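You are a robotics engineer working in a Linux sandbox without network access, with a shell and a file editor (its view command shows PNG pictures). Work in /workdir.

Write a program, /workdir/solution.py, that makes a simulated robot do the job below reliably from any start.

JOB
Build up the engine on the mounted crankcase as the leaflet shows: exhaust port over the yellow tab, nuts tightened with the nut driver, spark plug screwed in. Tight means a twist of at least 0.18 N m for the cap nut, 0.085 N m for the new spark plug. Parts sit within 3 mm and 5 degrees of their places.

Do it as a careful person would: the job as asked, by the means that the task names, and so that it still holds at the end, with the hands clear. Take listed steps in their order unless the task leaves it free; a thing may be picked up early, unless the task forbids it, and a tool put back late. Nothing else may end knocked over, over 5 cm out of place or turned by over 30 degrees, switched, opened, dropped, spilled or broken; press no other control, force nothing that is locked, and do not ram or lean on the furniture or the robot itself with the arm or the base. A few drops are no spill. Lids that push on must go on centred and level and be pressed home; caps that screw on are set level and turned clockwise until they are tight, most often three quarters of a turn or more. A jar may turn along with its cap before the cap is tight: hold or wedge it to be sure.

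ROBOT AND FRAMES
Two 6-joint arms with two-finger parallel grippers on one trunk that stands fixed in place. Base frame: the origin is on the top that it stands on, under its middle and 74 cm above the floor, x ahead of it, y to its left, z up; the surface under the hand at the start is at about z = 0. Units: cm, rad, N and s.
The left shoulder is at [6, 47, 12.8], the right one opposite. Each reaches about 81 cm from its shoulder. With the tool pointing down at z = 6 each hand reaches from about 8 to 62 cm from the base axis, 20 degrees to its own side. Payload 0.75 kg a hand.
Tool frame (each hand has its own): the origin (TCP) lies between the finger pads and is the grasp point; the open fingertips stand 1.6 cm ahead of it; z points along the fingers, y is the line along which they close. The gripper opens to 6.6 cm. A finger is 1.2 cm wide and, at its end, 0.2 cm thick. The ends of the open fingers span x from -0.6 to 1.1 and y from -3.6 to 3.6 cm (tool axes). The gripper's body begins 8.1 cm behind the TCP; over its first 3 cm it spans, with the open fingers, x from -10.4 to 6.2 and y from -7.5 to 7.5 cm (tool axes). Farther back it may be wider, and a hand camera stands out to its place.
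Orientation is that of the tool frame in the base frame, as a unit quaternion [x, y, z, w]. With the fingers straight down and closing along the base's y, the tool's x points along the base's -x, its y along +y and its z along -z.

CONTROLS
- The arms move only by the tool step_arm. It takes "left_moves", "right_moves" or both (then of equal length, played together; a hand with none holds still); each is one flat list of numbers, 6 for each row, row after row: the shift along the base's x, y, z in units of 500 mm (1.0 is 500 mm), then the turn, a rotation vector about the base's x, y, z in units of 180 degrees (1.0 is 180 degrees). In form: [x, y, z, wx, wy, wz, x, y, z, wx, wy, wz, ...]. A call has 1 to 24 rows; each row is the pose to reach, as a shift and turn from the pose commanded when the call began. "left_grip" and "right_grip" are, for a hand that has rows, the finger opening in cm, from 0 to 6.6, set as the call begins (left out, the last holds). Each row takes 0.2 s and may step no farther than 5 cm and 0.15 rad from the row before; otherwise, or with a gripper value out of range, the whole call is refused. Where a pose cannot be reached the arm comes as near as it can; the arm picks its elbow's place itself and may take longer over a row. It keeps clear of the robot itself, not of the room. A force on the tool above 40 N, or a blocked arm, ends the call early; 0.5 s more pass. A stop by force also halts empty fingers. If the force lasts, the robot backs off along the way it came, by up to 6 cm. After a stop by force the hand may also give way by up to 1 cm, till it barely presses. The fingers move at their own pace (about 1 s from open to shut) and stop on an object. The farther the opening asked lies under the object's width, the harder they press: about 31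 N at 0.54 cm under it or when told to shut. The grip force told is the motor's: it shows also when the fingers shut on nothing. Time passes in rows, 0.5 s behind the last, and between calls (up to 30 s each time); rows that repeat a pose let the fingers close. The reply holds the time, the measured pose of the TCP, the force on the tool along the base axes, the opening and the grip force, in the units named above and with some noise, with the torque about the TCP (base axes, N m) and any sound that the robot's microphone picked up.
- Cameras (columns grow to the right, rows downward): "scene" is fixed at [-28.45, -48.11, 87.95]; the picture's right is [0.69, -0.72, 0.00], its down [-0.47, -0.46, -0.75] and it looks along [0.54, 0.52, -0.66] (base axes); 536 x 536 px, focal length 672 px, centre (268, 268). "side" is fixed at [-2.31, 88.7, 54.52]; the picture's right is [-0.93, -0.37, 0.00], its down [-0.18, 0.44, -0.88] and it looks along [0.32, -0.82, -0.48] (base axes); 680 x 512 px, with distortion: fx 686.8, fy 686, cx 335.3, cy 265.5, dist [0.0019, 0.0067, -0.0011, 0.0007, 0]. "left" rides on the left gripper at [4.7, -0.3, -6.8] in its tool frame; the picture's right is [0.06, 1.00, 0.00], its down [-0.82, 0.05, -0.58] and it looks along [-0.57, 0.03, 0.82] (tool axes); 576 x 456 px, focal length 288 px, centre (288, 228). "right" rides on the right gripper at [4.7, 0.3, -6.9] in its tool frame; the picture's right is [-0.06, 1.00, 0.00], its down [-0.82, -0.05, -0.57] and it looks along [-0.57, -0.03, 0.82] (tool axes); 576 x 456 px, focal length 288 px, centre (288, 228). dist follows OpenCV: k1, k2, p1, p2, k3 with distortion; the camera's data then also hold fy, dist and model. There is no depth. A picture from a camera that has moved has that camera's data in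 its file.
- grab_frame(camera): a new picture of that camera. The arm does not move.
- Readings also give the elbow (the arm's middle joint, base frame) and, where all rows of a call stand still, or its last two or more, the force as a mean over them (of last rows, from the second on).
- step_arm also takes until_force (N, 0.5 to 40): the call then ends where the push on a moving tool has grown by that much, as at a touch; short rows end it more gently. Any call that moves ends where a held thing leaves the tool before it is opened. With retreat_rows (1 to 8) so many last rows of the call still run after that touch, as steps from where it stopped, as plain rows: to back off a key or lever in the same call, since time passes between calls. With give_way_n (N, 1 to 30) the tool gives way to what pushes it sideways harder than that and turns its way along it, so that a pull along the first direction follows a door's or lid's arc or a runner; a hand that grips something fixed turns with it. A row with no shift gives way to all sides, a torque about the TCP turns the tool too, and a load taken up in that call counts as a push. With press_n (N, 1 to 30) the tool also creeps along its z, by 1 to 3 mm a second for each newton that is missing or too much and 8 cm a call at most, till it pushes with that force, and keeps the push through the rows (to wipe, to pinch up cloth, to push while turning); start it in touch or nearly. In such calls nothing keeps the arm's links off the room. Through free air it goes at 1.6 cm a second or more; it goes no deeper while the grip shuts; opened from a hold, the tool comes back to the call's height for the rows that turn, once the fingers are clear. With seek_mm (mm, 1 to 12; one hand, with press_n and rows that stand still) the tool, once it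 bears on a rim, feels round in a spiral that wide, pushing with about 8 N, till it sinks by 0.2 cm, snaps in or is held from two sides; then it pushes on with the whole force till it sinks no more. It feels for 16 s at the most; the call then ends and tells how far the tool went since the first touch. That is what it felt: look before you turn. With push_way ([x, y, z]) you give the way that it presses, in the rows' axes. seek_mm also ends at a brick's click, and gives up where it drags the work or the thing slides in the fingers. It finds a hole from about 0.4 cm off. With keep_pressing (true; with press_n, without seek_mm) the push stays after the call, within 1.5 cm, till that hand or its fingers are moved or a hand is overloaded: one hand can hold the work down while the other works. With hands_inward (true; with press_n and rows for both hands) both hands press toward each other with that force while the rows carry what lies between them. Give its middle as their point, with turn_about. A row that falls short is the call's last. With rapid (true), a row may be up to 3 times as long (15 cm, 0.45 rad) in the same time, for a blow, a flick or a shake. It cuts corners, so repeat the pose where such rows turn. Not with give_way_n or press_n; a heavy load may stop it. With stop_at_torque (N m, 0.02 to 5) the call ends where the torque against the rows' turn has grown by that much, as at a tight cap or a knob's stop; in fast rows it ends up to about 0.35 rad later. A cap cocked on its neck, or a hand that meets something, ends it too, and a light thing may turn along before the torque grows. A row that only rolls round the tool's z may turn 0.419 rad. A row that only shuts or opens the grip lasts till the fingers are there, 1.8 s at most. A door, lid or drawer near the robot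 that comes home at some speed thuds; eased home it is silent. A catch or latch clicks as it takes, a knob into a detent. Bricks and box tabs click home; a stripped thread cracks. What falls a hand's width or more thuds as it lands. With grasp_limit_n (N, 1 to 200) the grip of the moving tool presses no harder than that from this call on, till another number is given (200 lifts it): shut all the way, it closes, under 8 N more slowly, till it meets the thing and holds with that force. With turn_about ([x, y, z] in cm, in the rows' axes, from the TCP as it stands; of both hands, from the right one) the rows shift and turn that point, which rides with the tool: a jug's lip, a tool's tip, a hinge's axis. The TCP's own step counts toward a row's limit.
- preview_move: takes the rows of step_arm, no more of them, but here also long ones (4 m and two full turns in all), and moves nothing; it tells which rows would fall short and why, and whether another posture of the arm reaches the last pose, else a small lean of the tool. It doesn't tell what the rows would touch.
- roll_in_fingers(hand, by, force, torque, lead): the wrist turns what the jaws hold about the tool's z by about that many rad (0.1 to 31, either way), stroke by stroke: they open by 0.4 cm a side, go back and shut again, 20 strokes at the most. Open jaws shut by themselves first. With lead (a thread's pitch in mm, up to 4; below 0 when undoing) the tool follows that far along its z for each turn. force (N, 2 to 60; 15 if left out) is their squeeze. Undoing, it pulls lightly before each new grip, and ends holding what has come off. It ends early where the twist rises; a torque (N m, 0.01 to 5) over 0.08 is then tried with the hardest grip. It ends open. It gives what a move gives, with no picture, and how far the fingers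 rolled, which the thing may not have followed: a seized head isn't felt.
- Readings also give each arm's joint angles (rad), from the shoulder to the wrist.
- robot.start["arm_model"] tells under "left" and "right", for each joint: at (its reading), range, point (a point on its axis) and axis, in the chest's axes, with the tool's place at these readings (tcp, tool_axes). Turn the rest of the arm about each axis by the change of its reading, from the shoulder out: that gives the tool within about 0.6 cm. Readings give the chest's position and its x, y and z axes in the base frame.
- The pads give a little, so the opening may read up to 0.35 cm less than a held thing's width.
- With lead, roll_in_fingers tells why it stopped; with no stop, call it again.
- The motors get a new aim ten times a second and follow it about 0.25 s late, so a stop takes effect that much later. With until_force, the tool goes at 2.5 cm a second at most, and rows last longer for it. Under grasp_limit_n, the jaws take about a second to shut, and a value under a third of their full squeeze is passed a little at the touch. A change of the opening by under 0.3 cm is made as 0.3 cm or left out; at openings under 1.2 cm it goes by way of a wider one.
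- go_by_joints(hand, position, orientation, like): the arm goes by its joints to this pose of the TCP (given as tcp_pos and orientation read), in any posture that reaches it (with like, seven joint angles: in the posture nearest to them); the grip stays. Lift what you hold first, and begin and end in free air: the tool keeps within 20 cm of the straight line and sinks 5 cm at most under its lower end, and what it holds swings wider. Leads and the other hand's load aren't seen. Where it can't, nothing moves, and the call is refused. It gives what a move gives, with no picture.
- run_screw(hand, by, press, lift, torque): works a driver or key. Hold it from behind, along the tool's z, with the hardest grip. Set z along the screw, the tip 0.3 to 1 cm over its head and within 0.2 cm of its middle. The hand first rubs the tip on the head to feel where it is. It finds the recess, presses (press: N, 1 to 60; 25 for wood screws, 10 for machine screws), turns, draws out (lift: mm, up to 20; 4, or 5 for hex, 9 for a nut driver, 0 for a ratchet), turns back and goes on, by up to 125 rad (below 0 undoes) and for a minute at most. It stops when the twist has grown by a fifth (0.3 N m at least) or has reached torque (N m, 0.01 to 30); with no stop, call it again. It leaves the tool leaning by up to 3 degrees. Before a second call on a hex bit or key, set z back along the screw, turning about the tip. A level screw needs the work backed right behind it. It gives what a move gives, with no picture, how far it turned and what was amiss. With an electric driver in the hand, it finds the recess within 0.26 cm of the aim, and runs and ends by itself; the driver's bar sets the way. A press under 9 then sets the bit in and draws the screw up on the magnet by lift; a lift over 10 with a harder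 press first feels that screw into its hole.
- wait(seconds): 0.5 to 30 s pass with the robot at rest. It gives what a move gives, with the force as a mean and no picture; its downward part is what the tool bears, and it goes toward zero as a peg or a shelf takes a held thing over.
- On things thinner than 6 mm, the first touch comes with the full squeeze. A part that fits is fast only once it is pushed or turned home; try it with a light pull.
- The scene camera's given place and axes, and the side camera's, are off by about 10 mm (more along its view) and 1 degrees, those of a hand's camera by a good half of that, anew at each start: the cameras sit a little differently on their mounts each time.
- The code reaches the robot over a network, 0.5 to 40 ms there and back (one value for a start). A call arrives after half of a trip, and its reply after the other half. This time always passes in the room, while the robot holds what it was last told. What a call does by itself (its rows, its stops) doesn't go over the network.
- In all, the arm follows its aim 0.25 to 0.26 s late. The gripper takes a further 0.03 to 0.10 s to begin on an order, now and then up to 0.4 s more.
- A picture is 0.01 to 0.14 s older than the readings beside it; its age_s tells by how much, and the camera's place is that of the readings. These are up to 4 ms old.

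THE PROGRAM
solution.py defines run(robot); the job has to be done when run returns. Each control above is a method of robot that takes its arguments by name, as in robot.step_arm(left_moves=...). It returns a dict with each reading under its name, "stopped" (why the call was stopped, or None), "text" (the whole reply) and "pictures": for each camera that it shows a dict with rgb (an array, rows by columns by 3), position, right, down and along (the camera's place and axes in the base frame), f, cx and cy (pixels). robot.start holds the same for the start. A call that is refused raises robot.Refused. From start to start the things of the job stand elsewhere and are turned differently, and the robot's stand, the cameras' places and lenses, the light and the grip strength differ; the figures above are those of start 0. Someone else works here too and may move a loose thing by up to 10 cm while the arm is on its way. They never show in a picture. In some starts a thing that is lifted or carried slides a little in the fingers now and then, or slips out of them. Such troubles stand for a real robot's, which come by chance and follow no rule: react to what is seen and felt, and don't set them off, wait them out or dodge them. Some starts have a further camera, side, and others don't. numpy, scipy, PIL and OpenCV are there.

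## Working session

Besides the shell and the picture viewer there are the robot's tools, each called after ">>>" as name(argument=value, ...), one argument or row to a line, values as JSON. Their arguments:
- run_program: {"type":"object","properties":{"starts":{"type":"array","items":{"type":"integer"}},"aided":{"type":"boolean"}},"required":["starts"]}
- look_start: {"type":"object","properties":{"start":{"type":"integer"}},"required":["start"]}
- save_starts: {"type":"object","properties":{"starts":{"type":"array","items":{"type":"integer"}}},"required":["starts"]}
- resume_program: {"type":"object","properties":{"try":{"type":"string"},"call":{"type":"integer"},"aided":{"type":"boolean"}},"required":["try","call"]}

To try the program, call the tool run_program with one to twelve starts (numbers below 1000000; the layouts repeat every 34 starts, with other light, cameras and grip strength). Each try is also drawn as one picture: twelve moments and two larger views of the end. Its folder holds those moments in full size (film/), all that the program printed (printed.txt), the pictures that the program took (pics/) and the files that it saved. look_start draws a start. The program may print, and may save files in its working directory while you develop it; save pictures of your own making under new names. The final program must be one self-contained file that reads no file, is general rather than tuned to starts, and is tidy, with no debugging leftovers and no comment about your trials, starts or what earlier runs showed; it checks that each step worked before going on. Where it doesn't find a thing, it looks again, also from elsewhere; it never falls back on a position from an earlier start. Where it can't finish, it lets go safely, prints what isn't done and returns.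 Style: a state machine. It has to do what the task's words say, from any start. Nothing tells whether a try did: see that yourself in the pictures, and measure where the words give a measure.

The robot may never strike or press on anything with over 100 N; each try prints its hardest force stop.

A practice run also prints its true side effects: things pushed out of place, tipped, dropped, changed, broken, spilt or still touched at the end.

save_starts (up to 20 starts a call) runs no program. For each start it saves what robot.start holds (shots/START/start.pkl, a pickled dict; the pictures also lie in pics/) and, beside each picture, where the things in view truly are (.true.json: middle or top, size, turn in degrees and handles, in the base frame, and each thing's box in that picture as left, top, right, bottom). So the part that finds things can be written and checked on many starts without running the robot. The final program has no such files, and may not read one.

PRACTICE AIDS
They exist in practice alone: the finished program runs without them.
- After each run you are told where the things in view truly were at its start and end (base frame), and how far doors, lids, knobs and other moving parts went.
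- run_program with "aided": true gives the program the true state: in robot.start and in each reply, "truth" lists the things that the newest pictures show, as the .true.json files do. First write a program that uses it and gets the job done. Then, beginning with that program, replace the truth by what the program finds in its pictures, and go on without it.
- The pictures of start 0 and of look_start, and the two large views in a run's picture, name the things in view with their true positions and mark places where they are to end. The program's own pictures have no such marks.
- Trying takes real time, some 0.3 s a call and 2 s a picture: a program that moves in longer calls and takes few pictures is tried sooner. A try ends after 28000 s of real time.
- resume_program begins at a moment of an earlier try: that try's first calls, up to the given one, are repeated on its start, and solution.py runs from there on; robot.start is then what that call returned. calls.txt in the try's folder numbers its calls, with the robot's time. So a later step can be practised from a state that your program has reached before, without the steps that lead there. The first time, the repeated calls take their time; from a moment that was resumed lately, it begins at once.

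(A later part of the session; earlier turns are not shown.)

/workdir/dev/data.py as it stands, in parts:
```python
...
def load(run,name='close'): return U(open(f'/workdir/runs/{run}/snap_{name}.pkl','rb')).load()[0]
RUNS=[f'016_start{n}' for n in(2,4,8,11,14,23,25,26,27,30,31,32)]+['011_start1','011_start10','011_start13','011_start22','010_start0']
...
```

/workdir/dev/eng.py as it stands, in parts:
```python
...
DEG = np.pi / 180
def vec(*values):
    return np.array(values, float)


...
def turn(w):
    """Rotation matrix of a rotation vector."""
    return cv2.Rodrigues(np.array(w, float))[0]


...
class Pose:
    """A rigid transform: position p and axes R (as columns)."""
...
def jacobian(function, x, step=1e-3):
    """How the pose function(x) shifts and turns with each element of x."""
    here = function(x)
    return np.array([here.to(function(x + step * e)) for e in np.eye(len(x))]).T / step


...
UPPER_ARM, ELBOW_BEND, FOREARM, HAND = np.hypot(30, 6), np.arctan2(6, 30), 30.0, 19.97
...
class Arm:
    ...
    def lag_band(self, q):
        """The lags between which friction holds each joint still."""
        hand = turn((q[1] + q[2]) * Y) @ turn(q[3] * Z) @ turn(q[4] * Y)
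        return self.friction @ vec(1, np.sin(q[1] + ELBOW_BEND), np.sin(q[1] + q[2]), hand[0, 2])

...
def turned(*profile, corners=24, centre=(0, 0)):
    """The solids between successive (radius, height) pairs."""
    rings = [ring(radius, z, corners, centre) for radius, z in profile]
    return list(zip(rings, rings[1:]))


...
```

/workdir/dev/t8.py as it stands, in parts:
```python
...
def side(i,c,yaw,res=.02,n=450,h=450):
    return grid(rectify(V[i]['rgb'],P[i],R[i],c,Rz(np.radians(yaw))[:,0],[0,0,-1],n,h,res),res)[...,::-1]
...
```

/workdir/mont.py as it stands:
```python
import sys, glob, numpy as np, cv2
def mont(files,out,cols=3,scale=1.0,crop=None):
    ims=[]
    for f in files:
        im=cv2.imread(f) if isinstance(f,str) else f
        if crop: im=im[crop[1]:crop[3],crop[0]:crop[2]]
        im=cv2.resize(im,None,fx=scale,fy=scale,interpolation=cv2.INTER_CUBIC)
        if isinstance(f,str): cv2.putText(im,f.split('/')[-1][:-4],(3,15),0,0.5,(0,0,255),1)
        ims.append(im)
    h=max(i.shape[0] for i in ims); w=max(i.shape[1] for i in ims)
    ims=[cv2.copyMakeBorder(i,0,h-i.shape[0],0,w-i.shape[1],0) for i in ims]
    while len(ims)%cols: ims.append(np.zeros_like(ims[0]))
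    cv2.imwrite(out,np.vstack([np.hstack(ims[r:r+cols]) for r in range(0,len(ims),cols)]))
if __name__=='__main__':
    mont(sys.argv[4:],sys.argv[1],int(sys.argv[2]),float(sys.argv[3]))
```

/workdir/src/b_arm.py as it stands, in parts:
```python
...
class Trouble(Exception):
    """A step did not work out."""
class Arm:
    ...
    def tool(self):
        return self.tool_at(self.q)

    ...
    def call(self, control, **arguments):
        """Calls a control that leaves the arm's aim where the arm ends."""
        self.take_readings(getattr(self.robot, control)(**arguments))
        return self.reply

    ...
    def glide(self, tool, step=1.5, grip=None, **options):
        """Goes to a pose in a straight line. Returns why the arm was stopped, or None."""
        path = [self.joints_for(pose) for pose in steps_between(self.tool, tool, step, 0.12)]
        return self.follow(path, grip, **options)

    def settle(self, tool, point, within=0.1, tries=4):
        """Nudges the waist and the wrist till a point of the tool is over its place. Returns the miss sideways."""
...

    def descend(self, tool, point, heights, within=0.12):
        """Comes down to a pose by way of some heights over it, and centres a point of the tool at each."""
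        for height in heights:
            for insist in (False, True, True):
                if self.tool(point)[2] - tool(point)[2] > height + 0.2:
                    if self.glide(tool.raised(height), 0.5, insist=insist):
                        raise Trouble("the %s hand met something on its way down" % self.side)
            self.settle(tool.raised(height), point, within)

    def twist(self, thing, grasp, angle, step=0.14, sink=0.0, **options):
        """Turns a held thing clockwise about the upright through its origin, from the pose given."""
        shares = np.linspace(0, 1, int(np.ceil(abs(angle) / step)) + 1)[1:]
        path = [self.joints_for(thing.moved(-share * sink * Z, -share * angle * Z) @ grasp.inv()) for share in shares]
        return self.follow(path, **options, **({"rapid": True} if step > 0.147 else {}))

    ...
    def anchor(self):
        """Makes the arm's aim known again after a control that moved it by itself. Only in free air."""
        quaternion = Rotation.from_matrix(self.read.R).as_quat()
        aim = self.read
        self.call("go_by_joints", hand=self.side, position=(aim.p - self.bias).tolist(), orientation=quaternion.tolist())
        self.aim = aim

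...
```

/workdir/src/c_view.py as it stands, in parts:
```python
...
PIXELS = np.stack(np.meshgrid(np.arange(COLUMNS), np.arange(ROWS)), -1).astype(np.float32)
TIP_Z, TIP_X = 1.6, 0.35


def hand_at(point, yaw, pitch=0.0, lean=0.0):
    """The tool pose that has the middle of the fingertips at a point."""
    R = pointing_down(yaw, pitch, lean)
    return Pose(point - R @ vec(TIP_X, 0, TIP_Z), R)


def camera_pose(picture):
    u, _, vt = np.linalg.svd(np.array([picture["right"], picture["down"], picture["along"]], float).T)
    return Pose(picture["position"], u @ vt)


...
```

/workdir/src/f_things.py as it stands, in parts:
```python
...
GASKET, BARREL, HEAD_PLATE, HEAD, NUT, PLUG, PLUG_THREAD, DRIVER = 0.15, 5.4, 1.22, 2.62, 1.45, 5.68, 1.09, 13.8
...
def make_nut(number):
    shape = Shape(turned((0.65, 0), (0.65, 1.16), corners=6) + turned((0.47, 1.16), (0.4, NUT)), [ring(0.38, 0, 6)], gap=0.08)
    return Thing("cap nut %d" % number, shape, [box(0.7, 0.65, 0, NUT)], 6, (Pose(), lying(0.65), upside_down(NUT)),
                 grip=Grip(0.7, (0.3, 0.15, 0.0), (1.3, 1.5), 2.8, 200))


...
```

```bash
cd /workdir && python3 - <<'EOF'
import re
def sub(f,a,b,c=1):
    s=open(f).read(); assert a in s,(f,a); open(f,'w').write(s.replace(a,b) if c==0 else s.replace(a,b,c))
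# arm
s=open('src/b_arm.py').read()
i=s.index('    def descend('); j=s.index('    def twist(')
s=s[:i]+'''    def lower(self, tool, point, step=0.5, within=0.15):
        """Glides down to a pose, and insists if a point of the tool stays too high."""
        for insist in (False, True, True):
            if self.tool(point)[2] - tool(point)[2] > within and self.glide(tool, step, insist=insist):
                raise Trouble("the %s hand met something on its way down" % self.side)

    def descend(self, poses, point, within):
        """Comes down by way of some poses, and centres a point of the tool at each."""
        for pose in poses:
            self.lower(pose, point)
            self.settle(pose, point, within)

'''+s[j:]
s=s.replace('''        self.call("go_by_joints", hand=self.side, position=(aim.p - self.bias).tolist(), orientation=quaternion.tolist())''','''        self.call("go_by_joints", hand=self.side, position=(aim.p - self.bias).tolist(), orientation=quaternion.tolist(),
                  like=list(self.reply[self.side + "_joint angles"]))''')
open('src/b_arm.py','w').write(s)
sub('src/c_view.py','''TIP_Z, TIP_X = 1.6, 0.35
''','''TIP_Z = 1.6
TIP = vec(0.35, 0, TIP_Z)
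''')
sub('src/c_view.py','R @ vec(TIP_X, 0, TIP_Z)','R @ TIP')
sub('src/c_view.py','''def camera_pose(''','''def pivot(angle):
    """A turn about the line between the fingertips, in the tool's frame."""
    return Pose(TIP, turn(angle * Y)) @ Pose(-TIP)


def camera_pose(''')
sub('src/f_things.py','turned((0.65, 0), (0.65, 1.16), corners=6) + turned((0.47, 1.16), (0.4, NUT))','turned((0.645, 0), (0.645, 1.15), corners=6) + turned((0.53, 1.15), (0.4, 1.42))')
EOF
grep -n "TIP_X" src/*; sed -n 1,60p runs/015_start10/log.txt | cut -c1-200
```

```text
[189 330s]    miss [-0.01 -0.01 -0.13] [-0.02 -0.09 -0.  ]
[190 331s]    miss [ 0.03 -0.01 -0.09] [-0.02 -0.08 -0.  ]
[193 334s] in hand [-0.    0.02  0.  ] 0.743
[196 339s] in hand [-0.  0.  0.] 0.865
[197 340s]    miss [ 0.05  0.01 -0.04] [-0.07  0.01  0.05]
[198 341s]    miss [ 0.06  0.02 -0.01] [-0.07  0.01 -0.18]
[199 342s]    miss [ 0.06 -0.11  0.03] [-0.41  0.02 -0.18]
[200 342s]    miss [ 0.06 -0.    0.02] [-0.23 -0.02  0.22]
[201 343s]    miss [-0.01 -0.01  0.01] [-0.06  0.14 -0.07]
[202 344s]    miss [-0.01 -0.03 -0.15] [-0.16  0.2  -0.07]
[202 344s] over [0.01 0.03 0.5 ] [ 0.16 -0.2   0.07] F [3.5 5.9 4.2] M [-0.23, 0.1, 0.01] w 1.23 33.1
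[203 346s] down [ 0.06  0.03 -0.13] [ 0.22 -0.11 -0.17] F [ 4.3  5.3 17.7] M [-0.28, 0.21, -0.02] w 1.23 32.5
[204 346s] down truth [([29.9, -10.1, 18.2], -132.0, [17.4, 18.9])] []
[205 347s] twisted [ 0.06  0.01 -0.13] [  0.19  -0.22 -29.84] F [ -8.3 -11.9  -0.1] M [0.12, -0.13, 0.08] w 1.23 33.5
[206 347s] twisted truth [([29.9, -10.1, 18.2], -161.0, [17.4, 18.9])] []
[207 349s] twisted [ 0.    0.05 -0.14] [  0.49   0.14 -59.96] F [ 7.6 12.   8.4] M [-0.27, 0.17, 0.03] w 1.23 32.8
[208 350s] opened [ 0.04 -0.01 -0.22] [ 0.38 -0.05 -0.02] F [4.5 9.6 4.8] M [-0.2, 0.09, 0.07] w 2.43 0.1
[210 352s] left truth [([29.9, -10.1, 18.1], 139.0, [17.4, 18.9])] []
[218 366s]    miss [ 0.01  0.04 -0.06] [-0.02 -0.01  0.25]
[219 367s]    miss [-0.04  0.   -0.09] [-0.07 -0.    0.42]
[222 370s] in hand [-0.07 -0.01 -0.  ] 0.745
[225 376s] in hand [ 0.01  0.   -0.  ] 0.902
[226 377s]    miss [-0.13 -0.04 -0.  ] [-0.02  0.05 -0.22]
[227 378s]    miss [0.15 0.11 0.23] [ 0.58 -0.46 -0.15]
[228 379s]    miss [0.03 0.05 0.21] [ 0.37 -0.27  0.23]
[229 380s]    miss [-0.12  0.02  0.17] [ 0.   -0.02  0.25]
[230 381s]    miss [-0.07  0.02  0.2 ] [ 0.01 -0.14 -0.04]
[231 381s]    miss [-0.07  0.    0.06] [-0.08 -0.09  0.13]
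[232 382s]    miss [-0.04  0.04  0.08] [ 0.17  0.23 -0.01]
[233 383s]    miss [-0.01  0.04  0.07] [ 0.17  0.23 -0.01]
[233 383s] over [ 0.01 -0.04  0.28] [-0.17 -0.23  0.01] F [7.5 9.9 0.3] M [0.12, -0.16, -0.04] w 1.23 32.3
[234 384s] down [ 0.03  0.01 -0.13] [ 0.29 -0.32 -0.04] F [ 8.9 12.4  6.8] M [-0.23, 0.11, -0.01] w 1.23 33.3
[235 384s] down truth [([34.2, -5.8, 18.2], 105.0, [17.4, 18.9]), ([29.9, -10.1, 18.1], 139.0, [17.4, 18.9])] []
[236 386s] twisted [ 0.02  0.02 -0.15] [  0.47  -0.33 -29.88] F [7.4 9.8 4.5] M [-0.06, 0.25, 0.05] w 1.23 32.9
[237 386s] twisted truth [([34.2, -5.8, 18.2], 76.0, [17.4, 18.9]), ([29.9, -10.1, 18.1], 139.0, [17.4, 18.9])] []
[238 387s] opened [ 0.15 -0.05 -0.15] [ 0.16 -0.59 -0.1 ] F [7.4 7.7 2.7] M [-0.07, 0.14, 0.01] w 2.41 0.1
[240 388s] left truth [([34.2, -5.8, 18.2], 76.0, [17.4, 18.9]), ([29.9, -10.1, 18.1], 139.0, [17.4, 18.9])] []
[240 388s] SNAP nuts call 240 real 187
[243 393s] driver [-0.06 -0.02 -0.03 -0.   -0.01  0.  ] 0.765
[246 398s]    miss [-0.05  0.04 -0.14] [-0.16 -0.3  -0.08]
[247 399s] w 2.53
[249 401s] in hand [ 0.01  0.01 -0.06] [ 0.06  0.15 -0.07] 0.745 2.53 0
[253 411s] in hand [-0.    0.   -0.01] [ 0.06 -0.11  0.16] 0.536 2.53 -40
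[254 412s]    miss [-0.1  -0.05  0.15] [ 0.16 -0.12 -0.19]
[255 413s]    miss [0.11 0.01 0.25] [ 0.19 -0.4   0.38]
[256 414s]    miss [0.06 0.02 0.23] [ 0.26 -0.18 -0.07]
[257 415s]    miss [-0.1  -0.03  0.19] [0.2  0.05 0.2 ]
[258 416s]    miss [-0.01  0.16  0.16] [ 0.34 -0.04  0.2 ]
[259 417s]    miss [0.07 0.06 0.14] [ 0.1  -0.21 -0.22]
[260 418s]    miss [ 0.01 -0.09  0.12] [-0.2  -0.15 -0.25]
[261 418s]    miss [-0.12 -0.04  0.09] [0.03 0.42 0.2 ]
[261 418s] over [0.12 0.04 1.66] [-0.03 -0.42 -0.2 ] F [7.  9.4 2.6] M [0.2, -0.06, 0.03] w 2.53 32.9
[262 420s] down [0.01 0.02 0.14] [-0.3   0.01 -0.25] F [ 8.  13.8  6.4] M [-0.19, 0.01, -0.02] w 2.53 32.6
[263 420s] down truth [([34.2, -5.8, 18.2], 76.0, [17.4, 18.9]), ([29.9, -10.1, 18.1], 139.0, [17.4, 18.9])] [([29.8, -10.1, 24.5], 138.0, [17.6, 31.4])]
[264 422s] twisted [ 0.04  0.03 -0.11] [  0.41  -0.23 -59.52] F [-2.2 -4.3  2.1] M [-0.14, 0.07, 0.05] w 2.53 32.8
[265 422s] twisted truth [([34.2, -5.8, 18.2], 76.0, [17.4, 18.9]), ([29.9, -10.1, 18.1], 82.0, [17.4, 18.8])] [([29.8, -10.2, 24.2], 78.0, [17.3, 31.1])]
[265 422s] SNAP on1 call 265 real 269
[266 424s] stroke 0 240 [ 0.05  0.08 -0.05] [  0.21   0.02 120.68] F [ 8.5 13.2  6.1] M [-0.17, -0.02, 0.01] w 2.56 14.5
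[267 428s] back [-0.05  0.1  -0.02] [ 0.04 -0.   -0.5 ] F [ 7.6 12.2  6.2] M [-0.06, -0.02, -0.03] w 4.56 0.0
[268 428s] back truth [([34.2, -5.8, 18.2], 76.0, [17.4, 18.9]), ([29.9, -10.1, 18.0], -98.0, [17.3, 18.8])] [([29.9, -10.1, 24.1], -102.0, [17.2, 31.0])]
```

```bash
cd /workdir && sed -n 60,200p runs/015_start10/log.txt | grep -v "miss" | cut -c1-230; ls runs/015_start10 runs/015_start10/pics | head -60
```

```text
[268 428s] back truth [([34.2, -5.8, 18.2], 76.0, [17.4, 18.9]), ([29.9, -10.1, 18.0], -98.0, [17.3, 18.8])] [([29.9, -10.1, 24.1], -102.0, [17.2, 31.0])]
[269 432s] stroke 1 480 [ 0.09  0.06 -0.05] [  0.2   -0.26 120.45] F [ 9.  13.6  7.1] M [-0.14, 0.01, 0.01] w 2.56 9.8
[270 436s] back [-0.03  0.09 -0.04] [-0.04 -0.02 -0.34] F [ 7.6 13.4  6.7] M [-0.18, 0.12, 0.02] w 4.58 0.0
[271 441s] stroke 2 720 [ 0.03  0.03 -0.16] [  0.23   0.3  120.56] F [ 9.5 15.6  5.8] M [-0.16, -0.05, -0.01] w 2.56 9.6
[272 444s] back [-0.01  0.05 -0.09] [ 0.18 -0.09 -0.5 ] F [ 7.2 14.   6.7] M [-0.11, -0.01, 0.01] w 4.58 0.1
[273 444s] back truth [([34.2, -5.8, 18.2], 76.0, [17.4, 18.9]), ([29.9, -10.1, 17.9], 143.0, [17.2, 18.6])] [([29.9, -10.1, 24.0], 139.0, [17.1, 30.9])]
[274 449s] stroke 3 960 [ 0.05  0.11 -0.09] [  0.2   -0.25 120.39] F [ 8.  13.5  7.2] M [-0.11, 0.08, 0.01] w 2.56 10.0
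[275 453s] back [ 0.02 -0.03 -0.06] [ 0.08 -0.03 -0.45] F [ 7.5 13.3  7.3] M [-0.16, 0.16, 0.0] w 4.58 0.0
[276 458s] stroke 4 1200 [ 0.04  0.1  -0.13] [  0.09   0.24 120.48] F [ 9.2 14.1  5.6] M [-0.13, 0.04, 0.02] w 2.56 9.7
[277 461s] back [-0.03 -0.   -0.07] [ 0.19  0.03 -0.42] F [ 7.1 12.   6. ] M [-0.19, 0.07, 0.0] w 4.58 0.1
[278 461s] back truth [([34.2, -5.8, 18.2], 76.0, [17.4, 18.9]), ([29.9, -10.1, 17.7], 22.0, [17.0, 18.4])] [([29.9, -10.1, 23.8], 19.0, [16.9, 30.7])]
[279 466s] stroke 5 1440 [ 0.04  0.1  -0.11] [  0.08   0.1  120.2 ] F [ 6.5 10.9  2.4] M [-0.01, 0.03, 0.01] w 2.56 10.0
[280 470s] back [-0.02  0.03 -0.05] [ 0.08 -0.03 -0.33] F [ 6.7 13.   6.5] M [-0.13, 0.04, 0.03] w 4.58 0.1
[281 475s] stroke 6 1680 [ 0.02  0.04 -0.08] [  0.36   0.22 120.3 ] F [ 8.8 15.2  5.5] M [-0.19, -0.03, 0.02] w 2.56 9.3
[282 478s] back [-0.03  0.01 -0.04] [ 0.08 -0.03 -0.5 ] F [ 8.3 12.9  7.2] M [-0.2, 0.1, 0.03] w 4.58 0.0
[283 478s] back truth [([34.2, -5.8, 18.2], 76.0, [17.4, 18.9]), ([29.9, -10.1, 17.6], -98.0, [16.8, 18.3])] [([29.8, -10.1, 23.6], -101.0, [16.7, 30.5])]
[284 483s] stroke 7 1920 [ 0.02  0.11 -0.  ] [  0.34  -0.13 120.7 ] F [ 8.2 12.5  6.7] M [-0.14, 0.04, -0.01] w 2.56 9.6
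[285 486s] back [-0.04  0.07 -0.08] [ 0.08 -0.03 -0.5 ] F [ 8.8 13.3  7.2] M [-0.12, 0.18, 0.02] w 4.58 0.1
[286 491s]   > step_arm {'grasp_limit_n': 12, 'stop_at_torque': 0.12, 'rapid': True, 'right_grip': 0.0} | stopped in row 13 (right hand): the torque grew by the amount asked; the commanded pose is now the measured one | stopped in
[286 491s] stroke 8 2160 [ 0.13  0.09 -0.01] [   0.18    0.34 -159.15] F [0.9 0.1 0.5] M [0.07, 0.0, -0.01] w 2.58 10.3
[287 491s] snug truth [([34.2, -5.8, 18.2], 76.0, [17.4, 18.9]), ([29.9, -10.1, 17.4], -141.0, [16.7, 18.1])] [([29.7, -10.3, 23.7], -139.0, [16.7, 30.6])]
[287 491s] SNAP snug1 call 287 real 474
[288 492s] hard [0.12 0.08 0.  ] [ 0.22 -0.05  0.46] F [-2.  -4.4 -0.1] M [0.13, -0.2, -0.02] w 2.53 31.3
[290 497s] regripped [-0.37 -0.03  0.78] [0.11 0.95 0.91] F [4.  5.7 0. ] M [0.1, -0.05, 0.04] w 2.53 32.7
[291 498s] tighten 3 [-0.37 -0.02  0.79] [ 0.04  0.85 -2.21] F [ 7.5 11.   4. ] M [-0.08, 0.1, 0.1] w 2.53 33.1
[292 498s] tighten 6 [-0.39  0.05  0.79] [ 0.28  0.71 -4.39] F [ 8.  10.9  3.1] M [-0.1, 0.22, 0.25] w 2.53 33.3
[293 499s] tighten 9 [-0.42  0.08  0.79] [ 0.33  0.81 -5.97] F [ 5.3  7.1 -0.4] M [-0.1, 0.03, 0.42] w 2.53 33.1
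[294 499s] tight truth [([34.2, -5.8, 18.2], 76.0, [17.4, 18.9]), ([29.9, -10.1, 17.4], -142.0, [16.7, 18.1])] [([29.8, -10.2, 23.6], -146.0, [16.7, 30.6])]
[296 502s]   > step_arm {} | stopped in row 5 (right hand): the held thing left the tool; the commanded pose is now the measured one | heard: thud, thud, thud stopped in row 5 (right hand): the held thing left the tool; the comman
[296 502s] off [-0.87  0.05  4.8 ] [0.44 1.7  3.6 ] F [-0.5 -2.  -2.4] M [0.14, -0.16, -0.03] w 0.0 25.8
[297 502s] off truth [([34.2, -5.8, 18.2], 76.0, [17.4, 18.9]), ([29.9, -10.1, 17.4], -142.0, [16.7, 18.1])] []
[301 507s] in hand [1.05 0.44 0.07] [ 3.02 -9.59  0.39] 0.486 0.0 -40
[307 513s] over [0.   0.05 0.65] [ 3.57 -2.43  0.24] F [-2.7 -2.3 -1.3] M [0.2, -0.07, -0.03] w 0.0 25.8
[308 514s] down [-0.52 -0.56 -0.57] [ 1.01 -0.56 -0.31] F [-6.8 -9.  -7.8] M [1.24, -0.86, -0.19] w 0.0 25.4
[309 514s] down truth [([34.2, -5.8, 18.2], 76.0, [17.4, 18.9]), ([29.9, -10.1, 17.4], -142.0, [16.7, 18.1])] []
[310 516s] twisted [ 0.07  0.03 -0.28] [  0.08   0.   -59.81] F [12.9 17.1  9.6] M [-0.09, 0.17, 0.02] w 0.0 25.5
[311 516s] twisted truth [([34.2, -5.8, 18.2], 76.0, [17.4, 18.9]), ([29.9, -10.1, 17.4], -142.0, [16.7, 18.1])] []
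[311 516s] SNAP on0 call 311 real 561
[312 518s] stroke 0 240 [ 0.07 -0.05  0.12] [  0.11  -0.03 119.86] F [ -8.9 -13.4  -7.9] M [0.08, 0.02, 0.04] w 0.0 26.2
[313 522s] back [-0.47 -0.58 -0.87] [ 0.31 -0.24 -0.45] F [2.6 2.7 0.9] M [0.23, -0.08, 0.03] w 4.64 0.1
[314 522s] back truth [([34.2, -5.8, 18.2], 76.0, [17.4, 18.9]), ([29.9, -10.1, 17.4], -142.0, [16.7, 18.1])] []
[315 528s] stroke 1 480 [-0.02 -0.05  0.02] [  0.09   0.08 120.28] F [-5.5 -7.9 -3.8] M [0.09, 0.0, 0.01] w 0.0 13.5
[316 532s] back [-0.53 -0.75 -1.52] [-0.6   0.36  0.03] F [5.2 5.2 2.8] M [-0.02, 0.08, 0.07] w 4.54 0.0
[317 538s] stroke 2 720 [-0.07  0.06  0.  ] [  0.07   0.09 120.06] F [0.9 0.9 1. ] M [-0.05, 0.15, 0.02] w 0.0 26.0
[318 542s] back [-0.36 -0.61 -0.56] [ 0.72 -0.47 -0.59] F [-7.3 -9.1 -6.5] M [1.12, -0.61, -0.1] w 4.62 0.1
[319 542s] back truth [([34.2, -5.8, 18.2], 76.0, [17.4, 18.9]), ([29.9, -10.1, 17.4], -142.0, [16.7, 18.1])] []
[320 548s] stroke 3 960 [ 0.08 -0.06  0.06] [  0.04  -0.19 120.55] F [ -9.7 -15.1  -9.9] M [0.13, 0.01, 0.04] w 0.0 17.4
[321 552s] back [-0.57 -0.85 -1.52] [-0.66  0.66 -0.12] F [-4.4 -5.6 -4.7] M [0.17, -0.08, 0.0] w 4.65 0.1
[322 558s] stroke 4 1200 [ 0.   -0.01 -0.01] [  0.16  -0.15 120.49] F [ -9.3 -14.8  -9. ] M [0.08, 0.01, 0.04] w 0.0 12.8
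[323 561s] back [-0.42 -0.44 -0.57] [ 0.83 -0.58 -0.53] F [-0.5 -0.8  0. ] M [0.62, -0.36, -0.05] w 4.64 0.0
[324 561s] back truth [([34.2, -5.8, 18.2], 76.0, [17.4, 18.9]), ([29.9, -10.1, 17.4], -142.0, [16.7, 18.1])] []
[325 568s] stroke 5 1440 [-0.08  0.03  0.03] [  0.15  -0.17 120.49] F [ -8.7 -14.8 -10. ] M [0.11, -0.01, 0.03] w 0.0 14.0
[326 572s] back [-0.43 -0.61 -0.62] [ 0.49 -0.38 -0.56] F [-4.9 -8.2 -4.9] M [0.72, -0.41, -0.04] w 4.56 0.0
[327 578s] stroke 6 1680 [ 0.1  -0.08 -0.01] [ -0.04  -0.17 120.31] F [ -9.1 -14.8 -10.5] M [0.11, 0.02, 0.03] w 0.0 5.5
[328 582s] back [-0.38 -0.52 -0.56] [ 0.63 -0.7  -0.39] F [-6.  -7.8 -7.1] M [1.08, -0.64, -0.11] w 4.56 0.0
[329 582s] back truth [([34.2, -5.8, 18.2], 76.0, [17.4, 18.9]), ([29.9, -10.1, 17.4], -142.0, [16.7, 18.1])] []
[330 588s] stroke 7 1920 [-0.03 -0.09  0.12] [  0.07   0.06 120.19] F [ -9.  -16.9  -9.5] M [0.18, -0.04, 0.05] w 0.0 25.8
[331 592s] back [-0.46 -0.54 -0.51] [ 0.72 -0.55 -0.45] F [-2.3 -3.3 -1.7] M [0.73, -0.44, -0.02] w 4.6 0.0
[332 598s] stroke 8 2160 [ 0.05 -0.03  0.04] [  0.04  -0.29 120.53] F [ -9.9 -15.2 -10. ] M [0.11, -0.02, 0.07] w 0.0 18.9
[333 602s] back [-0.25 -0.45 -0.69] [ 0.7  -0.73 -0.27] F [-4.8 -7.9 -6. ] M [1.15, -0.79, -0.21] w 4.58 0.0
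[334 602s] back truth [([34.2, -5.8, 18.2], 76.0, [17.4, 18.9]), ([29.9, -10.1, 17.4], -142.0, [16.7, 18.1])] []
[335 608s] stroke 9 2400 [ 0.1  -0.13  0.02] [ -0.03  -0.17 120.3 ] F [ -8.4 -15.   -9.5] M [0.09, 0.01, 0.04] w 0.0 24.7
[336 611s] back [-0.43 -0.5  -0.55] [ 0.81 -0.43 -0.48] F [1. 1. 1.] M [0.44, -0.2, 0.01] w 4.62 0.0
[337 617s] stroke 10 2640 [-0.04 -0.04  0.05] [  0.08  -0.13 119.92] F [-3.8 -7.8 -3. ] M [-0.05, 0.1, 0.02] w 0.0 9.6
[338 621s] back [-0.47 -0.57 -1.23] [-0.13  0.15 -0.05] F [4.2 4.1 1.4] M [0.03, 0.09, 0.04] w 4.62 0.0
[339 621s] back truth [([34.2, -5.8, 18.2], 76.0, [17.4, 18.9]), ([29.9, -10.1, 17.4], -142.0, [16.7, 18.1])] []
[340 627s] stroke 11 2880 [-0.08 -0.    0.14] [  0.32  -0.2  120.04] F [-10.  -16.4  -9.4] M [0.2, -0.05, 0.08] w 0.0 0.0
[341 631s] back [-0.54 -0.63 -1.04] [ 0.03  0.15 -0.48] F [5.  4.2 3. ] M [-0.05, 0.14, 0.04] w 4.62 0.1
[342 637s] stroke 12 3120 [-0.01 -0.07  0.05] [  0.03   0.03 120.  ] F [ -8.8 -14.9  -9.8] M [0.15, -0.05, 0.06] w 0.0 18.7
[343 641s] back [-0.51 -0.66 -1.05] [ 0.02  0.2  -0.32] F [3.3 3.9 2.7] M [-0.02, 0.09, 0.06] w 4.64 0.0
[344 641s] back truth [([34.2, -5.8, 18.2], 76.0, [17.4, 18.9]), ([29.9, -10.1, 17.4], -142.0, [16.7, 18.1])] []
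[345 647s] stroke 13 3360 [-0.05  0.    0.05] [  0.18  -0.12 120.38] F [ -8.9 -16.8  -9.8] M [0.18, -0.08, 0.05] w 0.0 13.1
[346 651s] back [-0.54 -0.65 -0.61] [ 0.34 -0.39 -0.45] F [-6.8 -9.3 -5.4] M [0.75, -0.39, -0.05] w 4.54 0.0
[347 657s] stroke 14 3600 [-0.06  0.07  0.06] [  0.2    0.28 120.64] F [ -8.3 -14.3  -7.7] M [0.12, -0.01, 0.04] w 0.0 26.3
[348 660s] back [-0.44 -0.69 -0.55] [ 0.49 -0.47 -0.54] F [-3.5 -5.7 -1.7] M [0.24, -0.04, 0.04] w 4.64 0.0
[349 660s] back truth [([34.2, -5.8, 18.2], 76.0, [17.4, 18.9]), ([29.9, -10.1, 17.4], -142.0, [16.7, 18.1])] []
[350 666s] stroke 15 3840 [-0.07 -0.03  0.  ] [  0.2    0.07 120.66] F [ -8.8 -14.4  -9.7] M [0.09, -0.02, 0.03] w 0.0 15.4
[351 671s] back [-0.41 -0.69 -1.64] [-0.64  0.21 -0.09] F [5.6 7.2 1.6] M [-0.1, 0.13, -0.01] w 4.62 0.0
[352 671s] snug truth [([34.2, -5.8, 18.2], 76.0, [17.4, 18.9]), ([29.9, -10.1, 17.4], -142.0, [16.7, 18.1])] []
[352 671s] SNAP snug0 call 352 real 817
[353 673s] hard [-0.5  -0.78 -2.  ] [-1.2   0.6   0.11] F [ 0.6  0.9 -1.4] M [-0.01, -0.08, -0.02] w 0.0 25.6
[354 674s] tighten 3 [-0.36 -0.38 -0.55] [ 0.9  -0.27 -3.08] F [-6.1 -7.6 -6.3] M [1.07, -0.76, -0.19] w 0.0 25.1
[355 675s] tighten 6 [-0.35 -0.42 -0.67] [ 0.53 -0.25 -5.83] F [0.9 2.3 0.1] M [0.38, -0.29, -0.01] w 0.0 25.4
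[356 676s] tighten 9 [-0.47 -0.55 -1.64] [-0.98  0.79 -8.8 ] F [2.2 3.2 0.2] M [-0.09, -0.07, 0.0] w 0.0 25.9
[357 676s] tighten 12 [-0.34 -0.42 -1.12] [ -0.61   0.14 -12.22] F [4.5 5.4 1.7] M [-0.21, 0.05, -0.01] w 0.0 25.6
[358 677s] tighten 15 [-0.38 -0.37 -0.75] [ -0.22   0.08 -14.97] F [-3.8 -6.5 -4. ] M [0.16, -0.15, -0.04] w 0.0 26.1
[359 678s] tighten 18 [-0.38 -0.4  -0.19] [ -0.05   0.08 -17.86] F [-3.2 -4.3 -0.9] M [0.02, -0.09, -0.06] w 0.0 25.7
[360 679s] tighten 21 [-0.29 -0.28 -0.25] [ -0.04   0.13 -20.87] F [-0.2  0.9  1.5] M [-0.24, 0.08, 0.0] w 0.0 25.8
[361 680s] tighten 24 [-0.21 -0.19 -0.25] [ -0.18   0.19 -23.87] F [-2.5 -1.7  0. ] M [-0.26, 0.05, 0.01] w 0.0 25.8
[362 681s] tighten 27 [-0.11 -0.12 -0.12] [ -0.14   0.16 -26.81] F [-0.2 -0.7  0.1] M [-0.15, 0.17, 0.1] w 0.0 26.2
[363 682s] tighten 30 [-0.1  -0.11 -0.11] [ -0.41   0.1  -30.12] F [ 1.9  3.3 -1.1] M [-0.17, 0.04, -0.01] w 0.0 25.8
[364 683s] tighten 33 [-0.05  0.06  0.01] [  0.14   0.1  -33.07] F [6.3 7.8 1.8] M [0.01, -0.03, 0.03] w 0.0 25.3
[365 684s] tighten 36 [ 0.02 -0.09 -0.07] [ -0.08   0.06 -35.99] F [10.2 12.5  6.6] M [-0.07, 0.09, 0.1] w 0.0 25.6
[366 685s] tighten 39 [-0.09  0.04 -0.04] [  0.15   0.23 -38.81] F [12.8 16.2  8.1] M [-0.2, 0.03, 0.03] w 0.0 26.0
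[367 686s] tighten 42 [-0.01  0.03 -0.04] [  0.16  -0.07 -41.81] F [13.4 17.7  8.9] M [-0.1, 0.23, 0.09] w 0.0 25.6
[368 686s] tighten 45 [-0.03 -0.01 -0.08] [ -0.16  -0.02 -44.77] F [13.7 17.7  9.6] M [-0.2, 0.05, 0.03] w 0.0 25.4
[369 687s] tighten 48 [ 0.01 -0.02  0.04] [  0.1    0.23 -47.91] F [13.7 19.1 10.4] M [-0.17, 0.11, 0.03] w 0.0 26.3
[370 688s] tighten 51 [ 0.09 -0.09 -0.04] [  0.04  -0.18 -51.  ] F [11.7 14.7  7. ] M [-0.1, 0.16, 0.07] w 0.0 26.6
[371 689s] tighten 54 [ 0.01  0.08 -0.01] [  0.04   0.13 -53.86] F [15.3 18.1 10.3] M [-0.18, 0.06, 0.0] w 0.0 25.8
[372 690s] tighten 57 [0.04 0.06 0.  ] [ -0.01  -0.11 -56.96] F [13.7 16.8 10.4] M [-0.14, 0.14, 0.06] w 0.0 26.4
[373 691s] tighten 60 [-0.    0.01 -0.05] [ -0.13  -0.02 -59.86] F [13.2 17.5  9.5] M [-0.17, 0.1, 0.04] w 0.0 25.9
[374 692s] tighten 63 [ 0.17  0.01 -0.03] [ -0.06  -0.26 -63.17] F [14.6 16.5  9.3] M [-0.14, 0.16, 0.09] w 0.0 26.3
[375 693s] tighten 66 [-0.01 -0.06  0.01] [  0.03   0.02 -65.94] F [13.3 15.5  9. ] M [-0.21, 0.06, 0.04] w 0.0 25.7
[376 694s] tighten 69 [ 0.07 -0.05 -0.07] [  0.01  -0.09 -69.09] F [14.2 16.8  9.8] M [-0.15, 0.18, 0.11] w 0.0 25.3
[377 695s] tighten 72 [ 0.04 -0.07 -0.06] [  0.    -0.15 -71.93] F [13.4 16.8  9.2] M [-0.12, 0.16, 0.06] w 0.0 26.4
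[378 696s] tighten 75 [ 0.01 -0.04 -0.11] [ -0.3   -0.   -75.09] F [13.4 16.3  9.6] M [-0.17, 0.17, 0.11] w 0.0 26.2
[379 696s] tighten 78 [ 0.08 -0.06 -0.05] [ -0.1   -0.41 -77.93] F [13.1 15.2  9.2] M [-0.18, 0.16, 0.07] w 0.0 25.6
[380 697s] tighten 81 [ 0.04  0.06 -0.03] [  0.2   -0.01 -80.88] F [12.8 16.7  9.7] M [-0.18, 0.09, 0.01] w 0.0 25.9
[381 698s] tighten 84 [-0.04  0.01  0.01] [  0.04  -0.12 -83.99] F [12.8 16.1  8.6] M [-0.11, 0.15, 0.09] w 0.0 25.7
[382 699s] tighten 87 [-0.01  0.02 -0.02] [ -0.06  -0.08 -87.  ] F [13.2 15.4  8.3] M [-0.12, 0.16, 0.08] w 0.0 25.7
[383 700s] tighten 90 [-0.05 -0.01 -0.05] [ -0.11  -0.35 -89.84] F [12.1 15.3  8.1] M [-0.15, 0.19, 0.07] w 0.0 26.0
[384 700s] tight truth [([34.2, -5.8, 18.2], 76.0, [17.4, 18.9]), ([29.9, -10.1, 17.4], -142.0, [16.7, 18.1])] []
[386 702s] off [-0.14 -0.11  3.08] [ 0.12 -0.26  2.22] F [-11.9 -14.6 -11.2] M [0.11, -0.18, -0.06] w 0.0 25.7
[387 702s] off truth [([34.2, -5.8, 18.2], 76.0, [17.4, 18.9]), ([29.9, -10.1, 17.4], -142.0, [16.7, 18.1])] []
[388 703s] SNAP tight call 388 real 881
runs/015_start10:
calls.txt
eng_used.py
film
film.png
log.txt
moves.pkl
pics
printed.txt
snap_nuts.pkl
snap_on0.pkl
snap_on1.pkl
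snap_snug0.pkl
snap_snug1.pkl
snap_tight.pkl
solution.py

runs/015_start10/pics:
215_right.json
215_right.png
218_right.json
218_right.png
224_right.json
224_right.png
228_right.json
228_right.png
236_right.json
236_right.png
238_right.json
238_right.png
242_right.json
242_right.png
247_right.json
247_right.png
255_right.json
255_right.png
259_right.json
259_right.png
269_right.json
269_right.png
271_right.json
271_right.png
274_right.json
274_right.png
277_right.json
277_right.png
284_right.json
284_right.png
288_right.json
288_right.png
299_right.json
299_right.png
301_right.json
301_right.png
304_right.json
304_right.png
310_right.json
310_right.png
315_right.json
315_right.png
```

```bash
cd /workdir/dev && cat > v2.py <<'EOF'
from data import *
job=load('016_start2'); A={a.side:a for a in job.arms}
def moves(run):
    f=open(f'/workdir/runs/{run}/moves.pkl','rb'); out=[]
    while True:
        try: out.append(pickle.load(f))
        except EOFError: return out
def feats(m):
    a=A[m['side']]; q=m['q']; J=jacobian(a.ideal_pose,q); tau=J.T@np.r_[np.array(m['force'])/100,m['moment']]
    hand=turn((q[1]+q[2])*Y)@turn(q[3]*Z)@turn(q[4]*Y)
    return tau,vec(1,np.sin(q[1]+ELBOW_BEND),np.sin(q[1]+q[2]),hand[0,2]),a.lag_band(q).mean(0)
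for run in [r for r in RUNS if r.startswith('016')][:8]:
    for side in('left','right'):
        M=[m for m in moves(run) if m['side']==side and not m['stop'] and not m['opt']]
        if len(M)<15: continue
        F=[feats(m) for m in M]; tau=np.array([f[0] for f in F]); mid=np.array([f[2] for f in F]); lag=np.array([m['aims'][-1]-m['q'] for m in M]); out=[]
        for j in range(6):
            Xm=np.c_[tau[:,j],np.ones(len(M))]; c=np.linalg.lstsq(Xm,(lag-mid)[:,j],rcond=None)[0]; r=(lag-mid)[:,j]-Xm@c
            out.append('k%.2f c%.2f sd%.2f/%.2f'%(c[0]/DEG,c[1]/DEG,r.std()/DEG,(lag-mid)[:,j].std()/DEG))
        print(run[9:],side[0],len(M),*out,sep=' | ')
EOF
python3 v2.py
```

```text
2 | l | 17 | k-0.08 c0.08 sd0.27/0.27 | k0.02 c0.11 sd0.81/0.81 | k-0.10 c0.11 sd0.33/0.41 | k0.06 c-0.00 sd0.22/0.22 | k-0.02 c-0.01 sd0.24/0.24 | k-1.61 c0.05 sd0.23/0.24
2 | r | 36 | k-0.25 c0.05 sd0.23/0.24 | k-0.40 c0.14 sd0.88/0.98 | k-0.13 c0.02 sd0.35/0.44 | k0.11 c-0.01 sd0.24/0.24 | k0.00 c-0.03 sd0.27/0.27 | k0.83 c0.03 sd0.30/0.30
4 | l | 30 | k-0.15 c-0.02 sd0.22/0.23 | k-0.07 c0.07 sd0.90/0.90 | k-0.12 c0.13 sd0.33/0.44 | k0.30 c0.00 sd0.15/0.16 | k0.00 c-0.06 sd0.26/0.26 | k-2.67 c0.01 sd0.24/0.25
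4 | r | 24 | k-0.10 c0.02 sd0.17/0.18 | k0.02 c0.01 sd0.92/0.92 | k-0.18 c0.16 sd0.21/0.50 | k-0.01 c-0.02 sd0.26/0.26 | k0.02 c-0.16 sd0.30/0.30 | k-2.75 c0.07 sd0.25/0.27
8 | l | 29 | k-0.31 c-0.03 sd0.14/0.18 | k-0.24 c0.11 sd0.88/0.92 | k-0.17 c0.07 sd0.20/0.47 | k-0.06 c-0.03 sd0.16/0.16 | k-0.01 c-0.06 sd0.15/0.15 | k-3.05 c0.02 sd0.21/0.23
8 | r | 29 | k-0.16 c0.07 sd0.26/0.27 | k-0.45 c0.01 sd0.78/0.85 | k-0.18 c0.07 sd0.25/0.42 | k-0.11 c-0.05 sd0.29/0.29 | k0.03 c-0.08 sd0.31/0.31 | k-3.53 c0.07 sd0.36/0.38
11 | l | 17 | k-0.34 c-0.07 sd0.22/0.24 | k-0.23 c0.04 sd0.79/0.81 | k-0.19 c0.20 sd0.34/0.51 | k0.18 c0.00 sd0.21/0.21 | k-0.03 c-0.15 sd0.34/0.34 | k-0.78 c-0.04 sd0.24/0.24
11 | r | 38 | k-0.01 c-0.02 sd0.23/0.23 | k-0.53 c0.13 sd0.79/0.96 | k-0.16 c0.14 sd0.35/0.47 | k-0.09 c-0.03 sd0.22/0.22 | k-0.03 c-0.15 sd0.32/0.33 | k-2.59 c0.04 sd0.34/0.35
14 | l | 19 | k-0.41 c-0.03 sd0.16/0.21 | k0.21 c0.04 sd0.97/0.98 | k-0.15 c0.10 sd0.20/0.45 | k-0.09 c-0.03 sd0.21/0.21 | k-0.07 c-0.08 sd0.26/0.28 | k-1.58 c0.03 sd0.18/0.18
14 | r | 35 | k-0.16 c0.08 sd0.14/0.15 | k-0.33 c0.06 sd0.90/0.99 | k-0.20 c-0.03 sd0.25/0.54 | k0.40 c-0.16 sd0.23/0.23 | k0.05 c-0.05 sd0.27/0.28 | k-3.20 c0.12 sd0.27/0.28
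23 | l | 19 | k-0.24 c-0.05 sd0.22/0.23 | k-0.18 c0.05 sd0.84/0.85 | k-0.11 c0.07 sd0.27/0.35 | k0.12 c-0.06 sd0.20/0.20 | k-0.10 c-0.15 sd0.27/0.30 | k-3.24 c0.01 sd0.22/0.24
23 | r | 37 | k-0.10 c-0.01 sd0.20/0.21 | k-0.36 c-0.10 sd0.90/1.03 | k-0.16 c0.10 sd0.24/0.46 | k-0.34 c-0.03 sd0.25/0.26 | k0.03 c-0.13 sd0.30/0.30 | k-2.60 c0.04 sd0.29/0.30
25 | l | 27 | k0.04 c-0.06 sd0.19/0.19 | k-0.31 c0.07 sd0.94/0.98 | k-0.11 c0.16 sd0.31/0.40 | k-0.18 c-0.03 sd0.24/0.24 | k-0.08 c-0.10 sd0.26/0.29 | k-2.69 c-0.01 sd0.25/0.27
25 | r | 30 | k-0.00 c0.01 sd0.19/0.19 | k-0.30 c0.14 sd0.94/0.99 | k-0.14 c0.14 sd0.40/0.51 | k-0.03 c-0.06 sd0.20/0.20 | k-0.01 c-0.10 sd0.28/0.28 | k-1.61 c0.11 sd0.27/0.27
26 | l | 20 | k-0.42 c-0.07 sd0.18/0.24 | k0.36 c-0.06 sd0.96/1.03 | k-0.16 c-0.01 sd0.46/0.67 | k0.03 c-0.07 sd0.16/0.16 | k0.01 c-0.04 sd0.43/0.43 | k-2.93 c-0.02 sd0.23/0.25
26 | r | 32 | k-0.15 c0.07 sd0.19/0.21 | k-0.09 c0.12 sd0.91/0.92 | k-0.19 c0.03 sd0.35/0.59 | k0.44 c-0.05 sd0.19/0.20 | k0.04 c-0.09 sd0.27/0.27 | k-2.14 c0.13 sd0.37/0.38
```

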